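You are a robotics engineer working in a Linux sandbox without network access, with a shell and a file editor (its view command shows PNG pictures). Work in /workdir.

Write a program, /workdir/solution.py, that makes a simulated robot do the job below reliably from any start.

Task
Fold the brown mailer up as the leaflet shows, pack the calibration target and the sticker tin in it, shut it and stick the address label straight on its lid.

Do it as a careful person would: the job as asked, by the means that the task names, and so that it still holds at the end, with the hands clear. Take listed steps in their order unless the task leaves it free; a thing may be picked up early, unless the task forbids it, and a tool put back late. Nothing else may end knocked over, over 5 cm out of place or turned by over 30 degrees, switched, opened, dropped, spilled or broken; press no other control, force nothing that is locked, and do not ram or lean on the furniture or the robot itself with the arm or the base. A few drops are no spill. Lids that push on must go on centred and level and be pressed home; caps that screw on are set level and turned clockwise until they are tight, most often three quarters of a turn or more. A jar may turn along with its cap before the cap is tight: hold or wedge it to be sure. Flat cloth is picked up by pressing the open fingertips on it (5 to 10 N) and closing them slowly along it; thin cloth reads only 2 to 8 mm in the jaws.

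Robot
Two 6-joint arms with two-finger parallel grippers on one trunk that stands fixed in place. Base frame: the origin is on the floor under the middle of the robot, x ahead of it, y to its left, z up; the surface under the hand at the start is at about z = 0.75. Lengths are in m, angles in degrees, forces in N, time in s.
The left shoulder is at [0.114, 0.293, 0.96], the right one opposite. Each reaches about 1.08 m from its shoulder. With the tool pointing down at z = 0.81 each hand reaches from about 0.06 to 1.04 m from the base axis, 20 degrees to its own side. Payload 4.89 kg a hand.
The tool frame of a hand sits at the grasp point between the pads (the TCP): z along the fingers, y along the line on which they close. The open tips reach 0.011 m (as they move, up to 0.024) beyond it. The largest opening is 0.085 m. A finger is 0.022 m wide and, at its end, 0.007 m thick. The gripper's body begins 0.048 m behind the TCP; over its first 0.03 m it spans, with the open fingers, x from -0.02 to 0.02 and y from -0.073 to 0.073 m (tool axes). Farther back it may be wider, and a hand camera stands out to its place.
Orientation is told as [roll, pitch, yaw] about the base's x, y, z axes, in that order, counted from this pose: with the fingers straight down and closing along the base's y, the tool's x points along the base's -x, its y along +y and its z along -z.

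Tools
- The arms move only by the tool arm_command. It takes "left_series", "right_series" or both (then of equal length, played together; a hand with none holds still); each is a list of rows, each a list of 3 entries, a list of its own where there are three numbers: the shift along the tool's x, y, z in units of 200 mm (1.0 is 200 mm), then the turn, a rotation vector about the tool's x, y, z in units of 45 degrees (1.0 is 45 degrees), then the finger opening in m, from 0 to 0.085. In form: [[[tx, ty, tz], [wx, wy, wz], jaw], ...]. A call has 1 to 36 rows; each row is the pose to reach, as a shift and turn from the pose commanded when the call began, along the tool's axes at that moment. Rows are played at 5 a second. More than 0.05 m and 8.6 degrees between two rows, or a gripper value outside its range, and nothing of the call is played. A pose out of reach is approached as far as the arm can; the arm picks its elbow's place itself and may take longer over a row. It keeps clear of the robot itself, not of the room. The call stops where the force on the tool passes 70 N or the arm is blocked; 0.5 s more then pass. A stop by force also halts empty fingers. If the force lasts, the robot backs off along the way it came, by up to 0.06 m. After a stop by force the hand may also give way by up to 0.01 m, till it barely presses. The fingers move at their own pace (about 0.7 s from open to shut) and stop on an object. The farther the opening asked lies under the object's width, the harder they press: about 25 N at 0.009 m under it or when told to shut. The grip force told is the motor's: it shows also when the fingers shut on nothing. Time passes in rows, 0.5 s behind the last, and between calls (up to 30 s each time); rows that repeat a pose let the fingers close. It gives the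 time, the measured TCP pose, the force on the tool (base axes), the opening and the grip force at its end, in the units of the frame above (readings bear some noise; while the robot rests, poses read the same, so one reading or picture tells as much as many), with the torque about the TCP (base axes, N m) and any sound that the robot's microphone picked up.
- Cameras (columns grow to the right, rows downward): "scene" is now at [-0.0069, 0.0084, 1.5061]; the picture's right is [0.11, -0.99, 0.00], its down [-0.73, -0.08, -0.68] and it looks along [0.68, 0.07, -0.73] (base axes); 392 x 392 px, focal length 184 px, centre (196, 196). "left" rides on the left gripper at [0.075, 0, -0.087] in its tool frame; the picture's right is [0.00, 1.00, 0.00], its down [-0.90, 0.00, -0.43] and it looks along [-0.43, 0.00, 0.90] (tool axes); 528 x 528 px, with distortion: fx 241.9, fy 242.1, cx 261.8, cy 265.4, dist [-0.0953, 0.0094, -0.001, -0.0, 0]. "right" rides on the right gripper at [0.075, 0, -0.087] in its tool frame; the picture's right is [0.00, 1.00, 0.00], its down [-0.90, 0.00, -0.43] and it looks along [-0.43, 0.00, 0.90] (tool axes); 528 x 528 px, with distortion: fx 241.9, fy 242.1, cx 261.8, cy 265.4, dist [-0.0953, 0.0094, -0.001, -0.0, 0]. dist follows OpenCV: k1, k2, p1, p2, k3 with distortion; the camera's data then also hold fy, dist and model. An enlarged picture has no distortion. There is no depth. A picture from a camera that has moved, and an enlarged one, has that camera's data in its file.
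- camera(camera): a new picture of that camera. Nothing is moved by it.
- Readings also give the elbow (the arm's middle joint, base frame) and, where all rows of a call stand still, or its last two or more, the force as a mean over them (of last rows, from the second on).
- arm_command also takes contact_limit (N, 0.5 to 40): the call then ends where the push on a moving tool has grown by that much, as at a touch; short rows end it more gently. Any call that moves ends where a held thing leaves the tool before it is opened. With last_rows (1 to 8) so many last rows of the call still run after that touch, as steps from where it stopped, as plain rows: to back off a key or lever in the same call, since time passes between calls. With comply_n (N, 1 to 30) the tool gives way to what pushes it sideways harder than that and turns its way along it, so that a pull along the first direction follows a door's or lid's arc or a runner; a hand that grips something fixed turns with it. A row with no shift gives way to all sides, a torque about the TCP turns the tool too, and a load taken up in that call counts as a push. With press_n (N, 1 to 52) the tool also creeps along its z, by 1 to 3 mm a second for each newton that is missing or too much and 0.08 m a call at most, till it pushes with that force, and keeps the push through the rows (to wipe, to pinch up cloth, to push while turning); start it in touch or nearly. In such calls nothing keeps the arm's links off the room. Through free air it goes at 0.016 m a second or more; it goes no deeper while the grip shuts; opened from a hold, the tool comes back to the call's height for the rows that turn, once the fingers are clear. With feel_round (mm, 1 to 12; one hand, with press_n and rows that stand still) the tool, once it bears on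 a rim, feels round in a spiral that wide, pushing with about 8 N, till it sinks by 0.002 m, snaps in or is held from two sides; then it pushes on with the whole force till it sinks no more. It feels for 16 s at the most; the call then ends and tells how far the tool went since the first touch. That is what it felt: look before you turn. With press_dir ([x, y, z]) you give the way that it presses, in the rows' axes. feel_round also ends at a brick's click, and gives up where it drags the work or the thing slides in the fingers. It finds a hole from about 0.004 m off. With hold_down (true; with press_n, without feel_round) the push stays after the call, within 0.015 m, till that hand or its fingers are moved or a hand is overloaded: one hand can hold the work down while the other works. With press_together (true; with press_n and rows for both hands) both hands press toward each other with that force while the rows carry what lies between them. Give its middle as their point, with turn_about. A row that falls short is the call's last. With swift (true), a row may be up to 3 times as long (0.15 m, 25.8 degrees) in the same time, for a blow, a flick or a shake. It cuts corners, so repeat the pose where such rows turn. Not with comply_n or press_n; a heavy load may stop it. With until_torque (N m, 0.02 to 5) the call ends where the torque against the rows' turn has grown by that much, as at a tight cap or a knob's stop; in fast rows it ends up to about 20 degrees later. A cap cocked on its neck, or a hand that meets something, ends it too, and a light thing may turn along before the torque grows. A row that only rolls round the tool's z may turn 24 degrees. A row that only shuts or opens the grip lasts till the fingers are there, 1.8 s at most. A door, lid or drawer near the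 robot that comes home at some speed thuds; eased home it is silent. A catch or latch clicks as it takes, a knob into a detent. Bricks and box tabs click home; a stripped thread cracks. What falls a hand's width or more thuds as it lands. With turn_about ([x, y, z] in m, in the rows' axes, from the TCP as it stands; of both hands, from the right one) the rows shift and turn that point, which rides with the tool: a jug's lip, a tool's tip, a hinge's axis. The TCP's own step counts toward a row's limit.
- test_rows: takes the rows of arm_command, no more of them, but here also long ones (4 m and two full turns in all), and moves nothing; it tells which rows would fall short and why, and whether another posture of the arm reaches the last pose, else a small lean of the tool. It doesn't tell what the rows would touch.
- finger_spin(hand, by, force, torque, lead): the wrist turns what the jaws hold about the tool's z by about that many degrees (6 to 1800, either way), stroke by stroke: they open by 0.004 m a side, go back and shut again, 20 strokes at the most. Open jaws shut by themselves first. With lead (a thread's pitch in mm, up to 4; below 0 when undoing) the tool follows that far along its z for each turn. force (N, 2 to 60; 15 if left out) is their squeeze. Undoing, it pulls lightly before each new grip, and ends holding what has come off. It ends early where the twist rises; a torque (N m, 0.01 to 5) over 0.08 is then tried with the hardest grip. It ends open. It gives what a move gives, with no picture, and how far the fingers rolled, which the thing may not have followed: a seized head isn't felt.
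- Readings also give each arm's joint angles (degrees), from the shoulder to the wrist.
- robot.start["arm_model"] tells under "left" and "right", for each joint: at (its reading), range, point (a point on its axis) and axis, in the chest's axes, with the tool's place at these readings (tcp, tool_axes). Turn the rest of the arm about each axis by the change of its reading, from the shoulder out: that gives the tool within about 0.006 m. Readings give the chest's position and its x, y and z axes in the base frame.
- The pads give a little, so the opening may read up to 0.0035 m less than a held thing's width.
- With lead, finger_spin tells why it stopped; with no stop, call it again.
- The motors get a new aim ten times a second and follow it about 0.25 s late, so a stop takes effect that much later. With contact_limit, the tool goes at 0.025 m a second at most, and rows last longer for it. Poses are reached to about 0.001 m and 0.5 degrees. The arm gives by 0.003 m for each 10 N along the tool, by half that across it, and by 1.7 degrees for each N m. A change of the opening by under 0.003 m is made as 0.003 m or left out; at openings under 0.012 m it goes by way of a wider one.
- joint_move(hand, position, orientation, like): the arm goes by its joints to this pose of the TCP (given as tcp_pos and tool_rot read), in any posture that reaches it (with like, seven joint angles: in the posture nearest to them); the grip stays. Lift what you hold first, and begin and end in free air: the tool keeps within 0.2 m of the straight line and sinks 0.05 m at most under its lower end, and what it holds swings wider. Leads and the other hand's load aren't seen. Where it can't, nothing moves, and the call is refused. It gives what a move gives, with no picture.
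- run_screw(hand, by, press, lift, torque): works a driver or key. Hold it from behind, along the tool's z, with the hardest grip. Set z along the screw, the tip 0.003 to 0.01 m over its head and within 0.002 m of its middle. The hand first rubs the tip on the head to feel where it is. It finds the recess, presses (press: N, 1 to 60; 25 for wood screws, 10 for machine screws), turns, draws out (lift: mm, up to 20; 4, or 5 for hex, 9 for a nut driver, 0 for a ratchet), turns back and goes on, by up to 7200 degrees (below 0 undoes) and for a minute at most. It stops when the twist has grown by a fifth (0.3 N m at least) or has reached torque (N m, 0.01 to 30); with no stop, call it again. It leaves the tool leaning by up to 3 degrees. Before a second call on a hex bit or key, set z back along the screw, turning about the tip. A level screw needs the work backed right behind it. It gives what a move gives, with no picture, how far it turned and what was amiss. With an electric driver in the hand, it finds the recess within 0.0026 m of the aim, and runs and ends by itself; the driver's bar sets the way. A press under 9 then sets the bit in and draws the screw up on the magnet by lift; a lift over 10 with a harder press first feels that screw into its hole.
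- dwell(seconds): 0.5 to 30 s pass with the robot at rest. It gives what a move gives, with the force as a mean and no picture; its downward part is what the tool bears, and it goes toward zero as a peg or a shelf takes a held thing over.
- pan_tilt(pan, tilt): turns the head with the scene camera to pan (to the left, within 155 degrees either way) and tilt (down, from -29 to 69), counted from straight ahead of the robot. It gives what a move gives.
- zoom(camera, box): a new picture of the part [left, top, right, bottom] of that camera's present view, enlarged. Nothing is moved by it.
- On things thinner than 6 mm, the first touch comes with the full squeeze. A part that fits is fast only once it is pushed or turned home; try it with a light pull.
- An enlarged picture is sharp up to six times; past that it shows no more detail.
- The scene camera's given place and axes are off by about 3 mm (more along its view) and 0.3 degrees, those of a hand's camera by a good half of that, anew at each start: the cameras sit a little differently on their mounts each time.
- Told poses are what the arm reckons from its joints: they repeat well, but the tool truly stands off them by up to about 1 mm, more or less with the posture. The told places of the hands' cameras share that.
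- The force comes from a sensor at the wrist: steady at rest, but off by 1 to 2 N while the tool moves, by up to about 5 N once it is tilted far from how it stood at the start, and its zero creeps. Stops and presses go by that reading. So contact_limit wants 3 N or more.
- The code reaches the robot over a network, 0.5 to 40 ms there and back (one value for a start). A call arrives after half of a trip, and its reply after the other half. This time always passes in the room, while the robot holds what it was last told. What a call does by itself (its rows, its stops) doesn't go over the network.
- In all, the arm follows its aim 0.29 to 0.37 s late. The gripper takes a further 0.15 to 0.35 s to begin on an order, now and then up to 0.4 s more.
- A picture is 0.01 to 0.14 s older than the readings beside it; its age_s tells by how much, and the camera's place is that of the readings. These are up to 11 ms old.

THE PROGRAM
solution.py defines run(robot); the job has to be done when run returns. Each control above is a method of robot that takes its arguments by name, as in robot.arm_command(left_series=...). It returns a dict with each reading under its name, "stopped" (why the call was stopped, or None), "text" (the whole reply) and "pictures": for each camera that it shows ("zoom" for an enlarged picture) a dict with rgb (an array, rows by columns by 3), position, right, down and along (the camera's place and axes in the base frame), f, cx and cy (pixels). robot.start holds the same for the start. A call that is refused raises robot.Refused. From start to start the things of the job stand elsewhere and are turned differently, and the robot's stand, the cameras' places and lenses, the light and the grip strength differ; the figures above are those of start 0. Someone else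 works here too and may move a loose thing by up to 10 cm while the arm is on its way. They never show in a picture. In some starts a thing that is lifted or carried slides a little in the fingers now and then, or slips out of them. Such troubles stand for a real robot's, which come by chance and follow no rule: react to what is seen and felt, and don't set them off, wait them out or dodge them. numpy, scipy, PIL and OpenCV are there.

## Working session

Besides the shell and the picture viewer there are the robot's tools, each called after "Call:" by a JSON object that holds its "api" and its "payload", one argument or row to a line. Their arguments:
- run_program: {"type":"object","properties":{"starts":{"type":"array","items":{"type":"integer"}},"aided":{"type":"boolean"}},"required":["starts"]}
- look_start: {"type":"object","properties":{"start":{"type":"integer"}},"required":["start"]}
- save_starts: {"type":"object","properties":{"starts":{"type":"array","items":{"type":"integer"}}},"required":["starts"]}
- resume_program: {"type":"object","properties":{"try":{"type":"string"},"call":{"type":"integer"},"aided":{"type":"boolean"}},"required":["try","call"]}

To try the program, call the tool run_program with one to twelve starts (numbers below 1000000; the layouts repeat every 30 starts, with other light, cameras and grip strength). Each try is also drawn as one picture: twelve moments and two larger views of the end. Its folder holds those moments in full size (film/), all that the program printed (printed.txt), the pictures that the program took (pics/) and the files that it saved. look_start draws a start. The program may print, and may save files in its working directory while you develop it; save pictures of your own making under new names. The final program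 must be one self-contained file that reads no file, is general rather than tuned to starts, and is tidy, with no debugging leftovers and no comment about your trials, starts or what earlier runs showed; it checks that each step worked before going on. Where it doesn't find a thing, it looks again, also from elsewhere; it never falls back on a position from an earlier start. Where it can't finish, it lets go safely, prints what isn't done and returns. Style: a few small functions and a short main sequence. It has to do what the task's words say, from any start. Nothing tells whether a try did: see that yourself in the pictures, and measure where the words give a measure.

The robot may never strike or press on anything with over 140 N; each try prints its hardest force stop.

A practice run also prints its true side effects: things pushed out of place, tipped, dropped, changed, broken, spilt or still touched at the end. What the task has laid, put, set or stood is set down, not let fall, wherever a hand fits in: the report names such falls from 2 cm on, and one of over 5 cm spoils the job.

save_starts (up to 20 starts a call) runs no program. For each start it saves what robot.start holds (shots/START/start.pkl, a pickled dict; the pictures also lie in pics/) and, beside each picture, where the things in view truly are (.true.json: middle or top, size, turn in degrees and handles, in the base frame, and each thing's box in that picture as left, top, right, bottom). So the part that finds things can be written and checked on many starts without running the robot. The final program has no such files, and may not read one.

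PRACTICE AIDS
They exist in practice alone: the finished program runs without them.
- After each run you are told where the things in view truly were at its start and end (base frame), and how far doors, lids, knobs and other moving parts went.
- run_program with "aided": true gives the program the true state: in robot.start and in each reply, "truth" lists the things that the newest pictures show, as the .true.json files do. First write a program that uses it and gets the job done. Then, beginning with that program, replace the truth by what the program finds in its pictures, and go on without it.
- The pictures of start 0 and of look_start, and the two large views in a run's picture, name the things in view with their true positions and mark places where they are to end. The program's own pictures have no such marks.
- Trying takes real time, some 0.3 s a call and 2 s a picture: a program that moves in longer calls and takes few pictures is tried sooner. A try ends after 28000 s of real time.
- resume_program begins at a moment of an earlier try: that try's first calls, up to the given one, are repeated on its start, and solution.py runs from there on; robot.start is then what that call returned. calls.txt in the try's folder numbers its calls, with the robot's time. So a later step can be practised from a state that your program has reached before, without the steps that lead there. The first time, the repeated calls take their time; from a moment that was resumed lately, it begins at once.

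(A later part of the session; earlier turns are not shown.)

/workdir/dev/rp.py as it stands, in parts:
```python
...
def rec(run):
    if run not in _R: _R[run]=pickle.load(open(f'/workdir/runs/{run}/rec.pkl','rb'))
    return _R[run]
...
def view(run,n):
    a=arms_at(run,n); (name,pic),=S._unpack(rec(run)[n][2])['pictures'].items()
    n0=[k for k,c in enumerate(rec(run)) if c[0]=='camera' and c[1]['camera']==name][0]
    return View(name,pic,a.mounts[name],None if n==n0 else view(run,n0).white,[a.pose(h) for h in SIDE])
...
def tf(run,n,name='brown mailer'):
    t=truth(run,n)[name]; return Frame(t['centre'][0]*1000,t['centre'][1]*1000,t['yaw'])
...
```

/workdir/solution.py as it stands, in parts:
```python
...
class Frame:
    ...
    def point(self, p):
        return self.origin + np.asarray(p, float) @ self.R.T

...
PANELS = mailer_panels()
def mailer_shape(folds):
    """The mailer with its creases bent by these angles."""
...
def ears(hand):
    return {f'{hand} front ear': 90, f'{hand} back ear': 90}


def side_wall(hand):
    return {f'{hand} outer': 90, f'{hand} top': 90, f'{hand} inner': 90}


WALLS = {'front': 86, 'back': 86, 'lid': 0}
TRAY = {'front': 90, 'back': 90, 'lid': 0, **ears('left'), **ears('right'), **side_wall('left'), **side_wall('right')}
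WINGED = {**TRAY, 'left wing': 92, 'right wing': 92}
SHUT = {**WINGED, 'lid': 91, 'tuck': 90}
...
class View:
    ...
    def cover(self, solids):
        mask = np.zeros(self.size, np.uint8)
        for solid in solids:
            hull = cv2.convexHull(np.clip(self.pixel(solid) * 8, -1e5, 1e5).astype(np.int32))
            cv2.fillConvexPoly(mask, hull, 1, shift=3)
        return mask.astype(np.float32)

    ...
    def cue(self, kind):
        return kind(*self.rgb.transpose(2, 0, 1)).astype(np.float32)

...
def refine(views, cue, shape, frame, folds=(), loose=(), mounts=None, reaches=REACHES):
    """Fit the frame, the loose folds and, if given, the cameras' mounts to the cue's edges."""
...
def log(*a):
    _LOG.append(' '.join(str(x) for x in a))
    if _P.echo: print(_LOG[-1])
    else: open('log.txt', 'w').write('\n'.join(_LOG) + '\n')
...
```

```bash
cd /workdir && cat src/f_pack.py src/g_shut.py src/h_label.py src/z_main.py; cat dev/mk.sh dev/hook.py dev/lg.sh
```

```text
# ---------------------------------------------------------------- packing

Item = namedtuple('Item', 'name length width height cue slot')
TARGET = Item('calibration target', 80, 52, 16, dark_cue, -31)
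TIN = Item('sticker tin', 70, 46, 17, tin_cue, 38)
GRIP = lean(0, -12)


def settle_checker(views, g, top):
    """The pattern looks much the same when turned or shifted by whole squares; take the placing that fits all of it."""
    centres, signs = zip(*[((u + 4, v + 4, top), 1 if dark else -1) for u, v, dark in SQUARES])
    images = [(view, view.cue(dark_cue)) for view in views]
    placings = [g.moved(u, v, yaw) for u in range(-24, 25, 4) for v in range(-24, 25, 4) for yaw in range(0, 360, 90)]
    return max(placings, key=lambda p: sum(sample(image, view.pixel(p.point(centres))) @ signs for view, image in images))


def sight_item(views, item, floor, near, reach):
    """The item's frame, with u along its long side, if it lies within reach of this place."""
    top = floor + item.height
    solids = checker_shape(top) if item is TARGET else cuboid(item.length - 1, item.width - 1, floor + 1, top - 1)
    seen = locate(views, item.cue, solids, near, reach, range(0, 180, 6), 4, (5, 4, 3))
    if item is TARGET:
        seen = refine(views, item.cue, lambda _: solids, settle_checker(views, seen.frame, top), reaches=(3, 3))
    return seen.frame if seen.support > 0.5 else None


def floor_under(place, bench):
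    return 8 if clearance(place.origin + W, obstacles(bench)[:1]) < 0 else 0


def find_item(arms, item, places, bench):
    for place in places:
        arms.move('left', overhead(place, 200, 70))
        found = sight_item(arms.look('left'), item, floor_under(place, bench), place, 130)
        if found:
            return found
    raise Failed(f'the {item.name} is not in sight')


def holds(arms, item):
    return abs(arms.pose('left').jaw - item.width) < 4 and arms.state['left_grip_force'] > 5


def pick(arms, item, place, bench):
    """Look again from close by, then take the item by its long sides; return whether it is held."""
    def at(w, gap):
        g = Frame(place.x, place.y, wrap(place.yaw, 180) - 90)
        return g.pose((0, 0, floor + w), GRIP, item.width)._replace(jaw=item.width + gap)

    floor = floor_under(place, bench)
    arms.move('left', at(120, 20), at(55, 20))
    place = sight_item(arms.look('left'), item, floor, place, 16)
    if not place:
        return False
    arms.move('left', at(32, 20))
    if not arms.move('left', at(5, 20), step=5, contact_limit=8):
        arms.move('left', *[at(5, -10)] * 3)
    arms.move('left', at(30, -10 if holds(arms, item) else 20))
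    return holds(arms, item)


def put(arms, item, f):
    """Set the held item down in the mailer, tilted so that the knuckles clear the side wall."""
    def at(w, gap=-10):
        R = turn(V, -14 * np.sign(item.slot)) @ GRIP
        return f.pose((item.slot, 4, w), R, item.width)._replace(jaw=item.width + gap)

    arms.move('left', at(90), at(28))
    arms.move('left', at(4), step=3, contact_limit=3)
    down = arms.aim['left']._replace(jaw=item.width + 6)
    arms.move('left', down, down, down, shifted(down, 20 * W), at(115, 6))


def pack(arms, item, f, bench):
    places = [bench.board, bench.board.moved(-60, -60), bench.board.moved(60, 60)]
    for _ in range(4):
        place = find_item(arms, item, places, bench)
        if not pick(arms, item, place, bench):
            continue
        beside = f.pose((-160, -25, 45), GRIP, item.width)._replace(jaw=arms.aim['left'].jaw)
        arms.move('left', beside, shifted(beside, 55 * W))
        f = find_mailer(arms, f, TRAY, ['right']).frame
        if holds(arms, item):
            put(arms, item, f)
            arms.move('left', overhead(f.moved(item.slot / 2 - 20, -10), 170, 70))
            seen = sight_item(arms.look('left'), item, 3, f.moved(item.slot, 4), 30)
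            if seen:
                return f
        places = [Frame(*beside.p[:2], 0), place, *places]
    raise Failed(f'the {item.name} does not get into the mailer')


# ---------------------------------------------------------------- shutting the lid

def fold_wing(arms, f, hand):
    """One hand holds the lid's top while the other overbends a wing."""
    s, holder = SIDE[hand], OTHER[hand]

    def pinch(back, jaw):
        return f.pose((-s * (45 + back * sin(25)), 51.5, 145 + back * cos(25)), lean(-s * 25, 0, -s * U), jaw)

    def at(angle):
        return flap_push(f, lean(s * (48 - 36 * ramp(angle, 40, 110)), -25), s, 1, (76.8 * s, 51.5, 118), angle)

    R = lean(s * 48, -25)
    arms.go({holder: [pinch(90, 50)], hand: [f.pose((s * 175, 0, 150), R), f.pose((s * 170, 85, 125), R)]})
    arms.move(holder, pinch(0, 50), *[pinch(0, 0)] * 3, step=25)
    require(1.5 < arms.pose(holder).jaw < 5, 'the lid is not in the fingers')
    arms.move(hand, *map(at, [*range(-25, 160, 10), 163, 170]))
    arms.wait(3)
    arms.move(hand, *map(at, (150, 130, 110, 90, 70)), f.pose((s * 150, -10, 170), lean(s * 30, -15)))
    arms.move(holder, *[pinch(0, 45)] * 2, pinch(90, 45))


def tuck_axes(lid, tuck):
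    """The tuck flap's crease, its direction and the way it is pushed in, at these folds."""
    angle = lid + tuck
    return (np.array([0, 51.5 - 99.8 * sin(lid), 59.5 + 99.8 * cos(lid)]),
            W * cos(angle) - V * sin(angle), -V * cos(angle) - W * sin(angle))


def backstop(f, v=53.5, w=42):
    R = lean(-55, 38)
    return f.pose(against((0, v, w), -V, R), R)


def crease_tuck(arms, f):
    """The left hand stands behind the mailer, where it stays, while the right one bends the tuck flap."""
    def grip(tuck, jaw=0, back=0):
        crease, along, _ = tuck_axes(0, tuck)
        z = -along * cos(30) - U * sin(30)
        return f.pose(crease + 15 * U + 22 * along - z * back, pointing(z, U), jaw)

    arms.go({'right': [grip(0, 50, 70)],
             'left': [f.pose((-170, 40, 170), lean(-30, 10)), f.pose((-120, 100, 110), lean(-50, 25)), backstop(f, 75, 50)]})
    arms.go({'right': [grip(0, 50), *[grip(0)] * 3], 'left': [backstop(f)]}, step=25)
    require(1.5 < arms.pose('right').jaw < 5, 'the tuck flap is not in the fingers')
    arms.move('right', *map(grip, range(7, 85, 7)))
    arms.wait(4)
    arms.move('right', grip(75), grip(65), *[grip(60, 30)] * 2, grip(60, 30, 50))


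def close_lid(arms, f):
    """One finger on the tuck flap and one on the lid steer the flap in behind the front wall."""
    jaw = 40

    def straddle(lid, tuck, rise=0):
        crease, along, push = tuck_axes(lid, tuck)
        finger = 28 * along - 1.5 * push
        tilt = max(0, lid - np.degrees(np.arccos((1.5 - finger @ (V * cos(lid) + W * sin(lid))) / jaw)))
        return f.pose(crease + finger + (V * cos(tilt) + W * sin(tilt)) * jaw / 2 + W * rise, lean(0, -tilt, U), jaw)

    def press(lid):
        finger = np.array([0, 51.5, 59.5]) + 80 * (W * cos(lid) - V * sin(lid)) + 1.5 * (V * cos(lid) + W * sin(lid))
        return f.pose(finger - (V * cos(12) + W * sin(12)) * jaw / 2, lean(0, -12, U), jaw)

    arms.move('right', f.pose((30, -20, 235), lean(20, -35, U), jaw), straddle(0, 42, 30), straddle(0, 42))
    arms.move('right', *[straddle(*a) for a in ((2, 60), (5, 75), (10, 87), (18, 94), (26, 99), (34, 105), (42, 111),
                                                (49, 117), (54, 120), (58, 121), (62, 120), (66, 115), (69, 109))], step=10)
    arms.move('right', *map(press, (71, 74, 77, 80, 83, 86, 88, 90)))
    arms.move('right', press(96), step=2, contact_limit=10)
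    arms.wait(4)
    arms.move('right', press(80), press(60), step=10)
    arms.move('left', backstop(f, 80, 50), f.pose((-150, 100, 130), lean(-40, 20)))


# ---------------------------------------------------------------- the label

LABEL_TILT, LID_TOP, LABEL_PLACE = 33, 59.5, 21


def label_shape(w, tilt=0):
    """The label with its far edge at this height and its near edge raised."""
    flat = cuboid(70, 44, 0, 0)[0] - 22 * V
    return [flat @ turn(U, -tilt).T + (0, 22, w)]


def label_grip(g, w, jaw=0, tilt=LABEL_TILT, back=0):
    """Fingertips over and under the near edge of a label placed as in label_shape; askew, to spare the elbow."""
    slope = turn(U, -LABEL_TILT)
    near_edge = (0, 22, w) + 44 * (W * sin(tilt) - V * cos(tilt))
    return g.pose(near_edge + slope @ V * (11 - back), slope @ turn(W, -30) @ pointing(V, U), jaw)


def sight_label(views, near, w, tilt=0):
    seen = locate(views, white_cue, label_shape(w, tilt), near, 30, near.yaw + np.arange(-21, 22, 3), 3)
    return seen.frame if seen.support > 0.55 else None


def find_label(arms, feeder):
    for height in (260, 340):
        arms.move('right', overhead(feeder, height, 24))
        feeder = find_feeder(arms.look('right'), feeder, 130) or feeder
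        arms.move('right', feeder.pose((0, -90, 170), lean(0, -20), 24))
        label = sight_label(arms.look('right'), feeder.moved(0, -61), 75.4)
        if label:
            return label
    raise Failed('the label is not in sight')


def take_label(arms, g):
    """Peel the label off the feeder by its overhanging edge."""
    arms.move('right', label_grip(g, 150, 24, 0, 10), label_grip(g, 75.4, 24, 0, 30))
    arms.move('right', label_grip(g, 75.4, 24, 0), *[label_grip(g, 75.4, 12, tilt) for tilt in (0, 0, 0, 6, 12, 18, 25)],
              *[label_grip(g, 75.4)] * 4, step=10)
    arms.move('right', label_grip(g, 85), step=2)
    arms.move('right', label_grip(g, 115), step=5)


def lid_touch(f, u, v, w, R):
    return f.pose(against((u, v, w), -W, R), R)


def lay_label(arms, f):
    """Line the held label up over the lid, lay its far edge on and pin it there while the fingers let go."""
    R, g = lean(-12, 25, -U), f.moved(LABEL_PLACE, -3)
    arms.go({'left': [f.pose((-50, 30, 200), lean(-40, 0)), lid_touch(f, 0, 60, 130, R)],
             'right': [label_grip(g.moved(80, 10), 115), label_grip(g, 110), label_grip(g, 72)]})
    seen = sight_label(arms.look('left'), g.moved(0, 3), 72, LABEL_TILT)
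    require(seen, 'the label is not in the fingers')
    g = f.moved(LABEL_PLACE, 0, g.yaw - seen.yaw).moved(*seen.local(g.origin)[:2])
    arms.move('right', label_grip(g, 70), label_grip(g, 57), step=3)
    arms.move('left', lid_touch(f, LABEL_PLACE, 25, 85, R), lid_touch(f, LABEL_PLACE, 17, 66, R))
    arms.move('left', lid_touch(f, LABEL_PLACE, 17, 50, R), step=2, contact_limit=6)
    slack = shifted(arms.aim['right'], g.R @ (0, 4 * sin(LABEL_TILT), 4 * cos(LABEL_TILT)), 14)
    arms.move('right', *[slack] * 4, shifted(slack, g.R @ (0, -30, 6)), step=4)
    arms.move('right', shifted(slack, g.R @ (50, -30, 70)), overhead(f, 240, aside=220))
    arms.move('left', lid_touch(f, LABEL_PLACE, 17, 80, R))


def press_label(arms, f):
    R = lean(camera=-U)
    arms.move('left', f.pose((LABEL_PLACE, 0, 80), R), f.pose((LABEL_PLACE, 0, 66), R))
    arms.move('left', f.pose((LABEL_PLACE, 0, 50), R), step=2, contact_limit=6)
    w = f.local(arms.tip('left'))[2] - 2
    arms.move('left', *[f.pose((LABEL_PLACE + u, v, w + rise), R)
                        for u in (0, -24, 24) for v in (15, 0, -15) for rise in (8, 8, 0, 0, 8)],
              f.pose((0, 0, 130), R))


def stick_label(arms, f, bench):
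    take_label(arms, find_label(arms, bench.feeder))
    f = find_mailer(arms, f, SHUT, ['left']).frame
    lay_label(arms, f)
    press_label(arms, f)
    f = find_mailer(arms, f, SHUT).frame
    label = sight_label(arms.look(*SIDE), f.moved(LABEL_PLACE), LID_TOP)
    require(label and abs(wrap(label.yaw - f.yaw)) < 5, 'the label does not lie straight on the lid')


# ---------------------------------------------------------------- the job

def stand_long_walls(arms, f):
    raise_front_wall(arms, f)
    crease_back_wall(arms, f)
    f = find_mailer(arms, f, {'front': 82, 'back': 45, 'lid': 0}).frame
    raise_back_wall(arms, f)
    return find_mailer(arms, f, WALLS).frame


def close_ends(arms, f, bench):
    """Fold the ears in and the side walls over them, with one hand always holding the front wall."""
    def swap_hands(holder, folds):
        seen = find_mailer(arms, f, folds, [OTHER[holder]]).frame
        leave_wall(arms, seen, holder)
        take_wall(arms, seen, OTHER[holder])
        return square_up(arms, seen, OTHER[holder], bench.edge)

    take_wall(arms, f, 'right')
    f = square_up(arms, f, 'right', bench.edge)
    fold_ears(arms, f, 'left')
    f = swap_hands('right', {**WALLS, **ears('left')})
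    fold_ears(arms, f, 'right')
    f = find_mailer(arms, f, {**WALLS, **ears('left'), **ears('right')}, ['right']).frame
    right_back_wall(arms, f, 'right')
    raise_side_wall(arms, f, 'right')
    lock_side_wall(arms, f, 'right')
    f = swap_hands('left', {**WALLS, **ears('left'), **ears('right'), **side_wall('right')})
    raise_side_wall(arms, f, 'left')
    lock_side_wall(arms, f, 'left')
    f = square_up(arms, f, 'right', bench.edge, 75)
    leave_wall(arms, f, 'right')
    return find_mailer(arms, f, TRAY).frame


def shut(arms, f):
    f = find_mailer(arms, f, TRAY).frame
    fold_wing(arms, f, 'right')
    fold_wing(arms, f, 'left')
    f = find_mailer(arms, f, WINGED).frame
    crease_tuck(arms, f)
    close_lid(arms, f)
    return find_mailer(arms, f, SHUT).frame


def let_go(arms):
    """Set down whatever is held and lift the hands away."""
    for hand in SIDE:
        arms.resync(hand)
        jaw = arms.pose(hand).jaw
        if jaw > 30 and arms.state[f'{hand}_grip_force'] > 5:
            arms.move(hand, shifted(arms.aim[hand], (TABLE - arms.tip(hand)) * W), step=5, contact_limit=4)
        loose = arms.aim[hand]._replace(jaw=min(jaw + 12, 85))
        arms.move(hand, loose, loose, loose, shifted(loose, W * max(TABLE + 200 - loose.p[2], 0)))


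def run(robot):
    arms = Arms(robot)
    to_do = ['fold the mailer', 'pack the calibration target', 'pack the sticker tin', 'shut the lid', 'stick the label on']
    try:
        bench, f = survey(arms)
        f = bring_to_station(arms, f, choose_station(bench), bench)
        f = close_ends(arms, stand_long_walls(arms, f), bench)
        to_do.pop(0)
        for item in (TARGET, TIN):
            f = pack(arms, item, f, bench)
            to_do.pop(0)
        f = shut(arms, f)
        to_do.pop(0)
        stick_label(arms, f, bench)
        print('The mailer is folded, packed, shut and labelled.')
    except (Failed, robot.Refused) as trouble:
        print(f'Stopped because {trouble}. Not done: {", ".join(to_do)}.')
        with suppress(Failed, robot.Refused):
            let_go(arms)
#!/bin/bash
# mk.sh [final | "STOP_AT list" "REPLAY tuple"]
cd /workdir; cat src/[a-z]_*.py > solution.py
[ "$1" = final ] && exit
cat dev/hook.py >> solution.py; echo "STOP_AT = ${1:-[]}; REPLAY = ${2:-None}" >> solution.py
python3 -m pyflakes solution.py 2>/dev/null | grep -v "_P\b"; python3 -m py_compile solution.py


# ================= dev hooks
import pickle as _pk, time as _tm, traceback as _tb
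_LOG = []
def log(*a):
    _LOG.append(' '.join(str(x) for x in a))
    if _P.echo: print(_LOG[-1])
    else: open('log.txt', 'w').write('\n'.join(_LOG) + '\n')
def _pack(r):
    r = dict(r)
    if r.get('pictures'): r['pictures'] = {k: {**p, 'rgb': cv2.imencode('.png', np.ascontiguousarray(p['rgb']))[1]} for k, p in r['pictures'].items()}
    return r
def _unpack(r):
    r = dict(r)
    if r.get('pictures'): r['pictures'] = {k: {**p, 'rgb': cv2.imdecode(p['rgb'], 1)} for k, p in r['pictures'].items()}
    return r
class _Stop(BaseException): pass
class _Proxy:
    def __init__(s, robot, old=None, upto=0):
        s.r, s.n, s.old, s.upto, s.truth, s.t = robot, 0, old, upto, {}, 0
        s.echo = False; s.Refused = robot.Refused if robot else ZeroDivisionError
        s.rec = [old[0] if old else ('start', {}, _pack(robot.start))]; s.start = _unpack(s.rec[0][2]); s.see(s.start)
    def see(s, r):
        T = r.get('truth') or []; T = T if isinstance(T, list) else T['things']
        s.truth.update({t['name']: t for t in T}); s.t = r.get('time_s', s.t)
    def __getattr__(s, name):
        def call(**kw):
            s.n += 1
            if s.n <= s.upto:
                if s.old[s.n][0] != name: log('!! replay mismatch', s.n, name, s.old[s.n][0]); raise _Stop
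                s.rec.append(s.old[s.n]); r = _unpack(s.old[s.n][2])
            else:
                if not s.r: raise _Stop
                try: r = getattr(s.r, name)(**kw)
                except s.Refused as e: log(f'#{s.n} REFUSED', e); raise
                s.rec.append((name, kw, _pack(r)))
            s.see(r)
            heard = [l for l in r['text'].split('\n') if 'heard' in l or 'out of reach' in l]
            big = [f'{h[0]}F{np.round(r[h + "_wrist_force"])}' for h in SIDE if h + '_wrist_force' in r and np.linalg.norm(r[h + '_wrist_force']) > 36 and name != 'camera']
            if r.get('stopped') or heard or big: log(f'   #{s.n}', str(r.get('stopped') or '')[:70], *[h[:60] for h in heard], *big)
            return r
        return call
_NAMES = {'front wall': 'front', 'back wall': 'back', 'lid': 'lid', 'tuck flap': 'tuck', **{f'{h} {a}': f'{h[0].upper()}{b}' for h in SIDE for a, b in (('outer wall', 'out'), ('wall top', 'top'), ('inner wall', 'in'), ('front ear', 'fe'), ('back ear', 'be'), ('lid wing', 'wing'))}}
def _tf(name):
    t = _P.truth.get(name); return t and Frame(t['centre'][0] * 1000, t['centre'][1] * 1000, t['yaw'])
def _err(f, name, per=360):
    g = _tf(name)
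    if not f: return 'None'
    return '(%.1f,%.1f,%.1f)' % (f.x, f.y, f.yaw) + (' err(%.1f,%.1f,%.1f)' % (*g.local(f.origin)[:2], wrap(f.yaw - g.yaw, per)) + (' tilt%d' % _P.truth[name]['tilt'] if _P.truth[name]['tilt'] else '') if g else '')
def _folds(): return ' '.join(f"{_NAMES.get(n[13:], n[13:])}{t['now']:.0f}" for n, t in _P.truth.items() if abs(t.get('now', 0)) > 1.5)
def _wrap(name, before=None, after=None):
    fn = globals().get(name)
    if not fn: return
    def w(*a, **k):
        if before: before(*a, **k)
        r = fn(*a, **k)
        if after: after(r, *a, **k)
        return r
    globals()[name] = w
def _step(name):
    def before(*a, **k):
        tag = name + ''.join(' ' + (x if isinstance(x, str) else x.name) for x in a if isinstance(x, (str, Item)))
        log(f'#{_P.n} {_P.t:.0f}s {tag}')
        if tag in STOP_AT: raise _Stop
    _wrap(name, before)
for _n in ('survey bring_to_station slide_blank raise_front_wall crease_back_wall raise_back_wall fold_ears right_back_wall raise_side_wall lock_side_wall '
           'pack pick put shut fold_wing crease_tuck close_lid stick_label take_label lay_label press_label let_go').split(): _step(_n)
_wrap('sight_mailer', after=lambda r, *a, **k: log(f'   #{_P.n} mailer', _err(r.frame, 'brown mailer'), 'sup %.2f' % r.support, *[f'{n}={v:.0f}' for n, v in r.folds.items() if v != round(v)], '|', _folds()))
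_wrap('sight_item', after=lambda r, v, item, *a, **k: log(f'   #{_P.n}', item.name, _err(r, item.name, 180), 'sup %.2f' % _SUP[0]))
_wrap('sight_label', after=lambda r, *a, **k: log(f'   #{_P.n} label', _err(r, 'address label'), 'sup %.2f' % _SUP[0]))
_wrap('find_feeder', after=lambda r, *a, **k: log(f'   #{_P.n} feeder', _err(r, 'label feeder'), 'sup %.2f' % _SUP[0]))
_wrap('survey', after=lambda r, arms: log('   edge %.1f %.1f' % (r[0].edge.x, r[0].edge.yaw), 'board', _err(r[0].board, 'kitting board', 180), 'blank', _err(r[1], 'brown mailer'), *[np.round(m, 2) for m in arms.mounts.values()]))
_SUP = [0]
_wrap('refine', after=lambda r, *a, **k: _SUP.__setitem__(0, r.support))
_wrap('best_of', after=lambda r, *a, **k: _SUP.__setitem__(0, r.support))
_run = run
def run(robot, replay=None, echo=False):
    global _P
    replay = replay or REPLAY
    old = _pk.load(open(f'/workdir/runs/{replay[0]}/rec.pkl', 'rb')) if replay else None
    _P = _Proxy(robot, old, min(replay[1], len(old) - 1) if replay else 0); _P.echo = echo; t0 = _tm.time()
    def say(*a): log('PRINT', *a)
    globals()['print'] = print if echo else say
    try: _run(_P)
    except _Stop: log('dev stop')
    except Exception: log(_tb.format_exc())
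    log(f'end #{_P.n} {_P.t:.0f}s real {_tm.time() - t0:.0f}s cpu {_tm.process_time():.0f}s |', _folds())
    if robot: _pk.dump(_P.rec, open('rec.pkl', 'wb'))
#!/bin/bash
cd /workdir; for d in $( [ -z "$1" ] && ls -d runs/* | tail -1 || for n in "$@"; do ls -d runs/${n}_*; done); do echo "== $d"; cut -c1-230 $d/log.txt; done
```

```bash
cd /workdir; cat dev/rp.py dev/sweep.py dev/sw_all.py dev/sw_slide.py
```

```text
"""offline replay helpers: S = module of the current src + hooks"""
import sys,glob,pickle,types,numpy as np
from PIL import Image
np.set_printoptions(precision=1,suppress=True,linewidth=200)
def module(run=None):
    S=types.ModuleType('S')
    src=open(f'/workdir/runs/{run}/solution.py').read() if run else ''.join(open(f).read() for f in sorted(glob.glob('/workdir/src/[a-z]_*.py')))+open('/workdir/dev/hook.py').read()
    exec(src+'\nSTOP_AT=[];REPLAY=None',S.__dict__); return S
S=module(); globals().update({k:v for k,v in S.__dict__.items() if not k.startswith('_') and k not in('run','log')})
_R={}
def rec(run):
    if run not in _R: _R[run]=pickle.load(open(f'/workdir/runs/{run}/rec.pkl','rb'))
    return _R[run]
def arms_at(run,n):
    R=rec(run); a=Arms(types.SimpleNamespace(start=R[0][2]))
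    for _,_,r in R[1:n+1]: a.state.update({k:v for k,v in r.items() if k!='pictures'})
    L=[l for l in open(f'/workdir/runs/{run}/log.txt') if l.startswith('   edge')]
    if L: a.mounts={h:np.array(x.split(']')[0].split(),float) for h,x in zip(SIDE,L[0].split('[')[1:])}
    return a
def view(run,n):
    a=arms_at(run,n); (name,pic),=S._unpack(rec(run)[n][2])['pictures'].items()
    n0=[k for k,c in enumerate(rec(run)) if c[0]=='camera' and c[1]['camera']==name][0]
    return View(name,pic,a.mounts[name],None if n==n0 else view(run,n0).white,[a.pose(h) for h in SIDE])
def truth(run,n):
    T={}
    for _,_,r in rec(run)[:n+1]:
        t=r.get('truth') or []; T.update({x['name']:x for x in (t if isinstance(t,list) else t['things'])})
    return T
def tf(run,n,name='brown mailer'):
    t=truth(run,n)[name]; return Frame(t['centre'][0]*1000,t['centre'][1]*1000,t['yaw'])
def draw(view,solids=None,cue=None,k=1):
    im=np.clip(view.rgb*200,0,255).astype(np.uint8) if cue is None else np.dstack([view.cue(cue)*255]*3).astype(np.uint8)
    im[view.clear<.5]=im[view.clear<.5]//2+np.array([60,0,0],np.uint8)
    im=cv2.resize(im,None,fx=k,fy=k,interpolation=cv2.INTER_CUBIC)
    if solids:
        w,n=view.outline(solids)
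        for q in (view.pixel(w@np.vstack(solids))+.5)*k-.5: cv2.circle(im,(int(round(q[0])),int(round(q[1]))),0,(0,255,0),-1)
    return im
def show(ims,cols=3,out='/tmp/a.png',scale=1):
    ims=list(ims); ims+=[ims[0]*0]*(-len(ims)%cols)
    im=np.vstack([np.hstack(ims[i:i+cols]) for i in range(0,len(ims),cols)])
    Image.fromarray(cv2.resize(im,None,fx=scale,fy=scale,interpolation=cv2.INTER_AREA)).save(out)
def trace(run,a,b,f=None):
    for n in range(a,b+1):
        if n>=len(rec(run)): break
        name,kw,r=rec(run)[n]
        if name=='camera': continue
        A=arms_at(run,n); g=f or tf(run,n); T=truth(run,n)
        rows=len(kw.get('left_series') or kw.get('right_series') or [])
        hs=[h for h in SIDE if h+'_series' in kw] or list(SIDE)
        m=T.get('brown mailer'); m=m and (g.local(np.array(m['centre'])*1000)[:2].round(),round(wrap(m['yaw']-g.yaw)),m['tilt'])
        print(n,f'{r["time_s"]:.0f}s',name[:3],rows,*[f'{h[0].upper()}{g.local(A.tip(h))} F{A.force(h)@g.R} j{A.pose(h).jaw:.1f}' for h in hs],(r['stopped'] or '')[:40],'click'*('click' in r['text']),m if f else '',
              ' '.join(f"{S._NAMES.get(k[13:],k[13:])}{t['now']:.0f}" for k,t in T.items() if abs(t.get('now',0))>1.5 and abs(t['now']-truth(run,max(n-1,0)).get(k,{}).get('now',0))>1))
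"""offline replay of src steps"""
import sys,pickle,glob,numpy as np
sys.path.insert(0,'/workdir/dev')
import geo, fake as FK
G={}
def load(names=None):
    for f in sorted(glob.glob('/workdir/src/[a-z]_*.py')): exec(open(f).read(),G)
    G['require']=lambda *a:None
    globals().update({k:v for k,v in G.items() if not k.startswith('__')})
load()
LAY=pickle.load(open('/workdir/dev/layouts.pkl','rb'))
def m(p): return (p.p/1000,p.R,p.jaw/1000)
def rect_gap(P,f,l,w,h):
    q=np.abs(f.local(P)-[0,0,h/2])-[l/2,w/2,h/2]; return (np.linalg.norm(np.maximum(q,0),axis=1)+np.minimum(q.max(1),0))
_HP={}
def hand_pts(pose):
    j=int(round(pose.jaw/5)*5)
    if j not in _HP: _HP[j]=np.vstack([geo.box_pts(c,R,h,.012) for n,c,R,h in geo.hand_boxes(j/1000)])*1000
    return _HP[j]@pose.R.T+pose.p
RAD={'fore':68,'w1':60,'w2':55,'w3':45}
class Dry(Arms):
    lim={'reach':-.5,'joint':3,'body':10,'arms':30,'hands':7,'table':12,'feeder':10,'board':4,'mailer':4}
    def __init__(s,edge=490,feeder=None,board=None,start=4):
        st=pickle.load(open(f'/workdir/shots/{start}/start.pkl','rb'))
        s.q={h:np.array(st[h+'_joint angles'])[geo.IDX] for h in SIDE}; s.aim={h:Pose(FK.fk(h,s.q[h])[0]*1000,FK.fk(h,s.q[h])[1],85) for h in SIDE}
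        s.edge,s.feeder,s.board=edge,feeder,board; s.worst={}; s.out=[]; s.time=0; s.clicks=0; s.low=[]; s.box=None; s.hits={}
    def keep(s,k,v,info=''):
        if k not in s.worst or v<s.worst[k][0]: s.worst[k]=(v,info)
    def pose(s,h): return s.aim[h]
    def force(s,h): return np.zeros(3)
    def wait(s,t): s.time+=t
    def look(s,*h): s.time+=.8; return []
    def play(s,rows,**o):
        n=len(next(iter(rows.values()))); s.time+=.5+.2*n
        for i in range(n):
            for h,path in rows.items():
                po=s.aim[h]=path[i]
                if i%2 and i<n-1 and not getattr(s,'fine',0): continue
                q,e,_=geo.ik(h,po.p/1000,po.R,s.q[h]); s.keep('reach',-e*1000,h[0])
                if e<.002: s.q[h]=q
                v,k=FK.margins(h,q); s.keep('joint',v,h[0]+str(k)); C=geo.capsules(h,q); s.keep('body',FK.body_gap(C)*1000,h[0])
                s.keep('table',FK.table_link_gap(C,s.edge/1000)*1000,h[0]); P=hand_pts(po); s.low.append(P[P[:,2]<TABLE+90])
                far=P[(P-po.p)@po.R[:,2]<-10]; qq=np.c_[s.edge-far[:,0],far[:,2]-TABLE]; s.keep('table',(np.linalg.norm(np.maximum(qq,0),axis=1)+np.minimum(qq.max(1),0)).min()+6,h[0]+' hand')
                if s.feeder:
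                    s.keep('feeder',min(rect_gap(P,s.feeder,120,118,75).min(),rect_gap(P,s.feeder.moved(0,-61),70,44,1).min() if 0 else 999),h[0])
                    if getattr(s,'label_there',True): s.keep('feeder',rect_gap(P-[0,0,75],s.feeder.moved(0,-61),70,44,1).min(),h[0]+' label')
                    for nm,a,b,r in C:
                        if nm in RAD: s.keep('feeder',rect_gap(np.linspace(a,b,8)*1000,s.feeder.moved(0,-12),120,142,75).min()-RAD[nm],h[0]+nm)
                if s.board: s.keep('board',min(rect_gap(P,s.board,150,190,8).min(),rect_gap(P,s.board,100,150,25).min()),h[0])
                if s.box:
                    f,folds=s.box; M=getattr(s,'_M',None)
                    if M is None or M[0] is not s.box: M=s._M=(s.box,{nm:panel_pts(nm,f,folds) for nm in PANELS})
                    for (part,pan),d in geo.clear(m(po),M[1],.004).items():
                        if not part.startswith(('pad','tongue')): s.hits[h[0]+':'+part+'/'+pan]=min(s.hits.get(h[0]+':'+part+'/'+pan,9),d*1000)
            if i%3==0 or i==n-1:
                g=geo.arm_gap(s.q['left'],s.q['right']); s.keep('arms',g[0]*1000,g[1]+'/'+g[2])
                if np.linalg.norm(s.aim['left'].p-s.aim['right'].p)<220 and (i%6==0 or i==n-1): s.keep('hands',1000*geo.hand_gap(*[m(s.aim[h]) for h in SIDE]))
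        return n,False
    def mark(s,tag):
        bad=' '.join(f'{k}={v:.0f}({i})' for k,(v,i) in s.worst.items() if v<s.lim[k])+''.join(f' {k}={v:.0f}' for k,v in s.hits.items())
        if bad: s.out.append(f'{tag}: {bad}')
        s.worst={}; s.hits={}
_PP={}
def panel_pts(nm,f,folds):
    so=dict(zip(PANELS,mailer_shape(folds)))[nm]; k=len(so)//2; mid=(so[:k]+so[k:])/2
    if nm not in _PP:
        flat=PANELS[nm][3][:k,:2]; P=[p for a,b in zip(flat,np.roll(flat,-1,0)) for p in np.linspace(a,b,int(np.linalg.norm(b-a)/3)+2)]
        lo,hi=flat.min(0),flat.max(0); P+=[(u,v) for u in np.arange(lo[0],hi[0],5) for v in np.arange(lo[1],hi[1],5) if cv2.pointPolygonTest(flat.astype(np.float32),(float(u),float(v)),False)>0]
        _PP[nm]=np.c_[np.array(P),np.ones(len(P))]@np.linalg.pinv(np.c_[flat,np.ones(k)])
    return f.point(_PP[nm]@mid)/1000
import sys; sys.path.insert(0,"/workdir/dev")
import sweep
from sweep import *
from multiprocessing import Pool
G=sweep.G
def one(s):
    d=LAY[s]; b=Bench(Frame(d['edge'],0,-90),Frame(*d['board']),Frame(*d['feeder'])); f=choose_station(b)
    a=Dry(d['edge'],b.feeder,b.board); a.state={'left_grip_force':20}; a.tip=lambda h:a.aim[h].p+a.aim[h].R[:,2]*24
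    G['sight_mailer']=lambda v,near,folds,*k:Sighting(near,folds,1)
    G['sight_item']=lambda v,item,floor,near,reach:Frame(*d['target' if item is TARGET else 'tin']) if floor==8 else near
    G['holds']=lambda *k:True; G['find_feeder']=lambda v,near,r:near; G['sight_label']=lambda v,near,*k:near
    def hook(n):
        fn=ORIG[n]
        def w(*k,**kw):
            if n=='take_label': a.label_there=False
            r=fn(*k,**kw); a.mark(n+''.join(' '+x for x in k if isinstance(x,str))); return r
        G[n]=w
    for n in ORIG: hook(n)
    a.go({h:[overhead(f,240,aside=SIDE[h]*135)] for h in SIDE}); a.worst={}
    f=G['close_ends'](a,G['stand_long_walls'](a,f),b)
    for item in (TARGET,TIN): f=G['pack'](a,item,f,b)
    f=G['shut'](a,f); G['stick_label'](a,f,b)
    return f'{s} edge {d["edge"]} y={f.y:.0f} t={a.time:.0f} '+'; '.join(o for o in a.out)
ORIG={n:G[n] for n in 'raise_front_wall crease_back_wall raise_back_wall take_wall leave_wall fold_ears right_back_wall raise_side_wall lock_side_wall find_mailer find_item pick put fold_wing crease_tuck close_lid find_label take_label lay_label press_label'.split()}
if __name__=='__main__':
    for o in Pool().imap(one,[int(a) for a in sys.argv[1:]] or range(20)): print(o,flush=True)
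import sys; sys.path.insert(0,"/workdir/dev")
from sweep import *
import time
from PIL import Image
from multiprocessing import Pool
def one(s):
    im=np.full((420,400,3),255,np.uint8)
    d=LAY[s]; b=Bench(Frame(d['edge'],0,-90),Frame(*d['board']),Frame(*d['feeder'])); st=choose_station(b); blank=Frame(*d['mailer'])
    a=Dry(d['edge'],b.feeder,b.board); a.go({hand:[Frame(660,60,-90).pose((k*200,0,370),lean())] for hand,k in SIDE.items()})
    over=Frame(min(blank.moved(0,50).x,700),blank.moved(0,50).y,-90); a.go({hand:[over.pose((k*115,0,300),lean(camera=k*U))] for hand,k in SIDE.items()}); a.mark('survey')
    o=f'{s} y={st.y:.0f} room %.0f/%.0f'%tuple(clearance(st.point(P),obstacles(b)).min() for P in (BLANK_RIM,HAND_ROOM))
    px=lambda P:np.c_[200-(P[:,1]-50)*.36,330-(P[:,0]-300)*.36].astype(np.int32)
    cv2.polylines(im,[px(np.array([[d['edge'],-500],[d['edge'],600]]))],False,(0,0,0))
    for bl in obstacles(b): cv2.polylines(im,[px(bl.frame.point(cuboid(bl.length,bl.width,0,0)[0][:4]))],True,(0,0,200))
    for k in range(4):
        a.go({h:[overhead(blank,240,aside=SIDE[h]*135)] for h in SIDE})
        t0=time.time(); way=plan_slide(blank,st,b); span,stretch,cage=max((*cage_span(way,(p,q),b),(p,q)) for p in (-1,1) for q in (-1,1))
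        o+=f' | {span}/{len(way)} {cage} st{-stretch:.0f} clr %.0f t%.1f'%(min(clearance(f.point(BLANK_RIM),obstacles(b)).min() for f in way[1:]),time.time()-t0)
        if span<3: break
        a.go({hand:[cage_pose(blank,hand,cage,8,130),cage_pose(blank,hand,cage,8,70)] for hand in SIDE}); blank=slide_blank(a,way[:span],cage); a.go({h:[overhead(blank,240,aside=SIDE[h]*135)] for h in SIDE}); a.mark(f'slide{k}')
        for f in way[:span]:
            for q in px(f.point(BLANK_RIM)): im[q[1],q[0]]=(200,150,80)
        for h in SIDE: cv2.polylines(im,[px(np.array([cage_pose(f,h,cage,0,0).p for f in way[:span]]))],False,(255,0,0) if h=='right' else (0,160,0),2)
        if span==len(way): break
    cv2.putText(im,f'{s}',(10,60),0,.7,(0,0,0),2)
    return o+' '+str(a.out),im
if __name__=='__main__':
    ss=[int(a) for a in sys.argv[1:]] or range(20)
    R=Pool().map(one,ss)
    for o,_ in R: print(o)
    ims=[r[1] for r in R]; ims+=[ims[0]*0]*(-len(ims)%5)
    Image.fromarray(np.vstack([np.hstack(ims[i:i+5]) for i in range(0,len(ims),5)])).save('/tmp/a.png')
```

```bash
cd /workdir && cut -c1-200 runs/039_start13/log.txt; ls runs | tail -20; nproc
```

```text
#0 0s survey
   #4 feeder (575.7,-337.4,256.2) err(-3.4,-1.1,-0.8) sup 0.61
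   edge 441.0 -90.0 board (724.0,410.1,-3.4) err(3.0,-0.9,-0.4) blank (607.8,66.5,200.0) err(1.0,-0.9,0.0) [ 0.06  3.79 -1.74  0.07 -0.22 -0.04] [ 0.01  1.79  2.48  0.03 -0.01  0.02]
#8 11s bring_to_station
   #12 mailer (608.1,66.6,200.1) err(0.6,-0.9,0.1) sup 0.90 | 
   #16 mailer (606.9,65.3,200.1) err(2.2,-0.1,0.1) sup 0.75 | 
#16 21s slide_blank
   #24 mailer (465.2,61.1,-91.1) err(-1.1,-0.9,-0.1) sup 0.90 | 
#24 43s raise_front_wall
   #27 stopped in row 3 (left hand): the force on the tool changed by as much
#31 68s crease_back_wall
   #35 stopped in row 3 (left hand): the force on the tool changed by as much
   #44 mailer (465.9,58.1,-91.4) err(-1.1,-0.1,-0.4) sup 0.95 front=81 back=31 lid=6 | back34 front80
#44 94s raise_back_wall
   #47 stopped in row 3 (right hand): the force on the tool changed by as muc
   #58 mailer (464.3,58.5,-90.8) err(-1.5,-0.7,0.2) sup 0.86 front=81 back=85 lid=4 | Rbe-13 back88 Lbe-13 front80
#61 136s fold_ears left
   #68 mailer (464.1,58.4,-89.9) err(-1.4,0.1,0.1) sup 0.94 front=85 back=77 lid=1 | Rbe-13 back78 Lbe83 Lfe86 front90
#72 165s fold_ears right
   #79 mailer (462.5,58.2,-90.1) err(-0.2,-0.5,-0.1) sup 0.96 front=86 back=77 lid=0 | Rbe85 back78 Lbe83 Lfe86 front90 Rfe87
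#79 187s right_back_wall right
#82 197s raise_side_wall right
#86 207s lock_side_wall right
   #88 stopped in row 6 (right hand): the held thing left the tool; the comma
   #91 stopped in row 2 (right hand): the held thing left the tool; the comma
   #93 stopped in row 2 (right hand): the held thing left the tool; the comma
   #100 stopped in row 4 (right hand): the force on the tool changed by as muc heard: click
   #104 mailer (462.6,57.8,-90.0) err(0.2,-0.4,-0.0) sup 0.96 front=84 back=88 lid=2 | Rbe89 back88 Rout90 Rtop87 Lbe83 Lfe86 front90 Rfe89 Rin92
#108 242s raise_side_wall left
#112 254s lock_side_wall left
   #117 stopped in row 2 (left hand): the held thing left the tool; the comman
   #124 stopped in row 4 (left hand): the force on the tool changed by as much heard: click
   #131 mailer (515.2,59.4,-89.4) err(-1.4,0.2,0.6) sup 0.97 front=91 back=89 lid=1 | Rbe89 back88 Rout90 Rtop87 Lbe89 Lfe89 front90 Lout90 Ltop87 Rfe89 Rin92 Lin92
#131 282s pack calibration target
   #134 calibration target (730.8,447.8,181.4) err(-0.8,-0.8,-0.6) sup 0.94
#134 285s pick calibration target
   #137 calibration target (731.1,448.1,181.6) err(-1.1,-1.0,-0.4) sup 0.97
   #145 mailer (514.8,58.6,-89.7) err(-0.6,-0.2,0.3) sup 0.98 front=90 back=89 lid=1 | Rbe89 back89 Rout90 Rtop87 Lbe89 Lfe89 front90 Lout90 Ltop87 Rfe89 Rin92 Lin92
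#145 301s put calibration target
   #147 stopped in row 7 (left hand): the force on the tool changed by as much
   #151 calibration target (520.0,89.7,179.8) err(-1.0,-1.7,-0.2) sup 0.94
#151 310s pack sticker tin
   #154 sticker tin (727.2,362.2,169.9) err(-2.0,-1.6,-0.1) sup 0.73
#154 315s pick sticker tin
   #157 sticker tin None sup 0.17
   #160 sticker tin (750.0,410.2,165.6) err(-1.9,-0.7,-0.4) sup 0.74
#160 322s pick sticker tin
   #163 sticker tin (750.0,410.4,165.7) err(-1.8,-0.9,-0.3) sup 0.73
   #171 mailer (514.8,58.7,-89.7) err(-0.7,-0.2,0.3) sup 0.98 front=90 back=89 lid=1 | Rbe89 back89 Rout90 Rtop87 Lbe89 Lfe89 front90 Lout90 Ltop87 Rfe89 Rin92 Lin92
#171 337s put sticker tin
   #173 stopped in row 7 (left hand): the force on the tool changed by as much
   #177 sticker tin (518.9,22.4,0.8) err(-2.9,-1.4,-0.2) sup 0.57
#177 346s shut
   #181 mailer (515.1,59.4,-89.4) err(-1.4,0.1,0.6) sup 0.98 front=91 back=89 lid=1 | Rbe89 back89 Rout90 Rtop87 Lbe89 Lfe89 front90 Lout90 Ltop87 Rfe89 Rin92 Lin92
#181 349s fold_wing right
#187 368s fold_wing left
   #197 mailer (516.0,59.0,-89.3) err(-1.0,0.0,0.7) sup 0.93 front=91 back=87 lid=4 | Rwing96 Rbe89 back90 Lwing95 Rout90 Rtop87 Lbe89 Lfe89 front90 Lout90 Ltop87 Rfe89 Rin92 Lin92
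#197 391s crease_tuck
#202 407s close_lid
   #213 mailer (505.2,59.3,-89.4) err(-1.3,0.2,-0.4) sup 0.98 front=91 back=90 lid=86 | Rwing96 lid92 tuck88 Rbe89 back91 Lwing95 Rout90 Rtop87 Lbe89 Lfe89 front89 Lout90 Ltop87 Rfe89 Rin92 Lin92
#213 431s stick_label
   #216 feeder (575.0,-339.8,256.8) err(-1.0,-1.2,-0.2) sup 0.65
   #219 label (516.9,-326.1,256.7) err(-0.8,-0.3,-0.3) sup 0.90
#219 437s take_label
   #226 mailer (506.1,59.9,-89.4) err(-1.9,1.1,-0.4) sup 0.97 front=91 back=91 lid=86 | Rwing96 lid92 tuck88 Rbe89 back91 Lwing95 Rout90 Rtop87 Lbe89 Lfe89 front89 Lout90 Ltop87 Rfe89 Rin92 Lin92
#226 451s lay_label
   #229 label (507.7,37.2,-89.6) err(0.8,-2.3,0.4) tilt28 sup 0.84
   #232 stopped in row 7 (left hand): the force on the tool changed by as much
#235 469s press_label
   #237 stopped in row 7 (left hand): the force on the tool changed by as much
   #243 mailer (506.0,59.1,-89.2) err(-1.1,-0.0,-0.2) sup 0.94 front=90 back=90 lid=84 | Rwing96 lid92 tuck88 Rbe89 back91 Lwing95 Rout90 Rtop87 Lbe89 Lfe89 front89 Lout90 Ltop87 Rfe89 Rin92 Lin92
   #246 label (506.4,40.0,-89.6) err(-1.0,0.4,0.4) tilt3 sup 0.95
PRINT The mailer is folded, packed, shut and labelled.
end #246 490s real 720s cpu 23s | Rwing96 lid92 tuck88 Rbe89 back91 Lwing95 Rout90 Rtop87 Lbe89 Lfe89 front89 Lout90 Ltop87 Rfe89 Rin92 Lin92
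035_start2
036_start11
036_start9
037_start11
038_start0
038_start1
039_start10
039_start11
039_start12
039_start13
039_start14
039_start18
039_start2
039_start3
040_start11
041_start11
042_start11
043_start11
044_start12
045_start12
2
```

```bash
cd /workdir && sed -n '/^STOP_AT/,$p' solution.py | head -60; cat > /tmp/t1.py <<'E'
import sys; sys.path.insert(0,'/workdir/dev')
from rp import *
import re
def misfit(views,f,folds): 
    so=[f.point(s) for s in mailer_shape(folds)]
    return np.array([(np.abs(v.cover(so)-v.cue(card_cue))*v.clear).sum() for v in views])
st=[{}, {}, {}, {'front':82,'back':45,'lid':0}, WALLS, {**WALLS,**ears('left')},{**WALLS,**ears('left'),**ears('right')},{**WALLS,**ears('left'),**ears('right'),**side_wall('right')},TRAY,TRAY,TRAY,TRAY,WINGED,SHUT,SHUT,SHUT]
for run in ['039_start13','039_start2']:
    ns=[int(m.group(1)) for l in open(f'/workdir/runs/{run}/log.txt') if (m:=re.match(r'   #(\d+) mailer',l))]
    ns=ns[-16:]
    R=rec(run)
    for i,(n,folds) in enumerate(zip(ns,st)):
        if i<3 or i in(9,10,14,15): continue
        vs=[view(run,k) for k in (n-1,n) if R[k][0]=='camera']
        seen=refine(vs,card_cue,mailer_shape,tf(run,n),folds,[k for k in('front','back','lid') if k in folds])
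        base=misfit(vs,seen.frame,seen.folds); o=[]
        nxt=st[i+1] if i<8 else WINGED if i==11 else SHUT if i==12 else folds
        for k in PANELS:
            if k=='base': continue
            if folds.get(k,0)!=st[i-1].get(k,0) and abs(folds.get(k,0)-st[i-1].get(k,0))>10: o.append(f'{k}<{(misfit(vs,seen.frame,{**seen.folds,k:st[i-1].get(k,0)})-base).round()}')
            if abs(nxt.get(k,0)-folds.get(k,0))>10: o.append(f'{k}>{(misfit(vs,seen.frame,{**seen.folds,k:nxt[k]})-base).round()}')
        print(run,n,[v.name for v in vs],base.round(),'; '.join(o))
E
python3 /tmp/t1.py
```

```text
STOP_AT = []; REPLAY = ('039_start12',24)

def raise_front_wall(arms, f):
    for name, R, rf, way, a0 in (('new', lean(24, -24), lambda a: 48 + 11 * ramp(a, 40, -9) + 6 * ramp(a, 40, 130), ((32, -135, 60), (32, -120, -19)), -9),
                                 ('old', lean(20, -35), lambda a: 43 + 11 * ramp(a, 0, 130), ((25, -135, 60), (25, -122, -20)), -24)):
        at = lambda a: wall_push(f, R, np.array([25, -51.5, 1.5]), -V, a, rf(a))
        if name == 'new':
            arms.go({'left': [f.pose((15, 28, 90), lean(0, 25))], 'right': [f.pose(p, R) for p in way]})
            arms.hold_down('left', f, 15, 28, lean(0, 25), 25)
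        else:
            arms.move('right', *[f.pose(p, R) for p in way[1:]])
        poses = arms.rows('right', [at(a) for a in (a0, a0 + 3, a0 + 6, a0 + 9, a0 + 12)], 4)
        for p in poses:
            arms.move('right', p)
            log(name, np.round(f.local(arms.tip('right'))), np.round(arms.force('right') @ f.R), np.round(arms.force('left') @ f.R), _folds(), _err(f, 'brown mailer')[-18:])
        arms.move('right', *poses[::-1])
    raise _Stop
039_start13 44 ['left', 'right'] [1910. 2101.] front<[8438. 8477.]; back<[1309. 1422.]; back>[5604. 5859.]
039_start13 58 ['left', 'right'] [2790. 2423.] back<[3910. 4222.]; left front ear>[36. 39.]; left back ear>[289. -70.]
039_start13 68 ['left'] [1485.] left front ear<[1.]; left back ear<[636.]; right front ear>[0.]; right back ear>[114.]
039_start13 79 ['right'] [1834.] right front ear<[16.]; right back ear<[661.]; right outer>[4696.]; right top>[2232.]; right inner>[1999.]
039_start13 104 ['right'] [1265.] left outer>[642.]; left top>[128.]; left inner>[104.]; right outer<[3111.]; right top<[0.]; right inner<[0.]
039_start13 131 ['left', 'right'] [1204. 1273.] left outer<[3054.  936.]; left top<[  0. 404.]; left inner<[0. 0.]
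039_start13 181 ['left', 'right'] [5872. 6114.] left wing>[ 538. 1665.]; right wing>[1657.  736.]
039_start13 197 ['left', 'right'] [5668. 6174.] lid>[16364. 17639.]; tuck>[4358. 4755.]; left wing<[ 590. 1667.]; right wing<[1481.  679.]
039_start13 213 ['left', 'right'] [1468. 1457.] lid<[7936. 8603.]; tuck<[6631. 6895.]
039_start2 44 ['left', 'right'] [2351. 2203.] front<[8456. 8919.]; back<[1382. 1814.]; back>[5803. 6173.]
039_start2 58 ['left', 'right'] [2511. 2750.] back<[4504. 4462.]; left front ear>[94.  7.]; left back ear>[293. -54.]
039_start2 68 ['left'] [1926.] left front ear<[35.]; left back ear<[640.]; right front ear>[0.]; right back ear>[111.]
039_start2 79 ['right'] [1791.] right front ear<[1.]; right back ear<[654.]; right outer>[4713.]; right top>[2172.]; right inner>[1875.]
039_start2 101 ['right'] [1423.] left outer>[646.]; left top>[138.]; left inner>[127.]; right outer<[3176.]; right top<[0.]; right inner<[0.]
039_start2 128 ['left', 'right'] [1238. 1457.] left outer<[3094.  910.]; left top<[  0. 415.]; left inner<[0. 0.]
039_start2 172 ['left', 'right'] [6545. 6272.] left wing>[ 651. 1667.]; right wing>[1703.  804.]
039_start2 188 ['left', 'right'] [5995. 6166.] lid>[17739. 18410.]; tuck>[4913. 4939.]; left wing<[ 782. 1513.]; right wing<[1437.  835.]
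039_start2 204 ['left', 'right'] [1212. 1358.] lid<[8460. 9331.]; tuck<[6705. 6913.]
```

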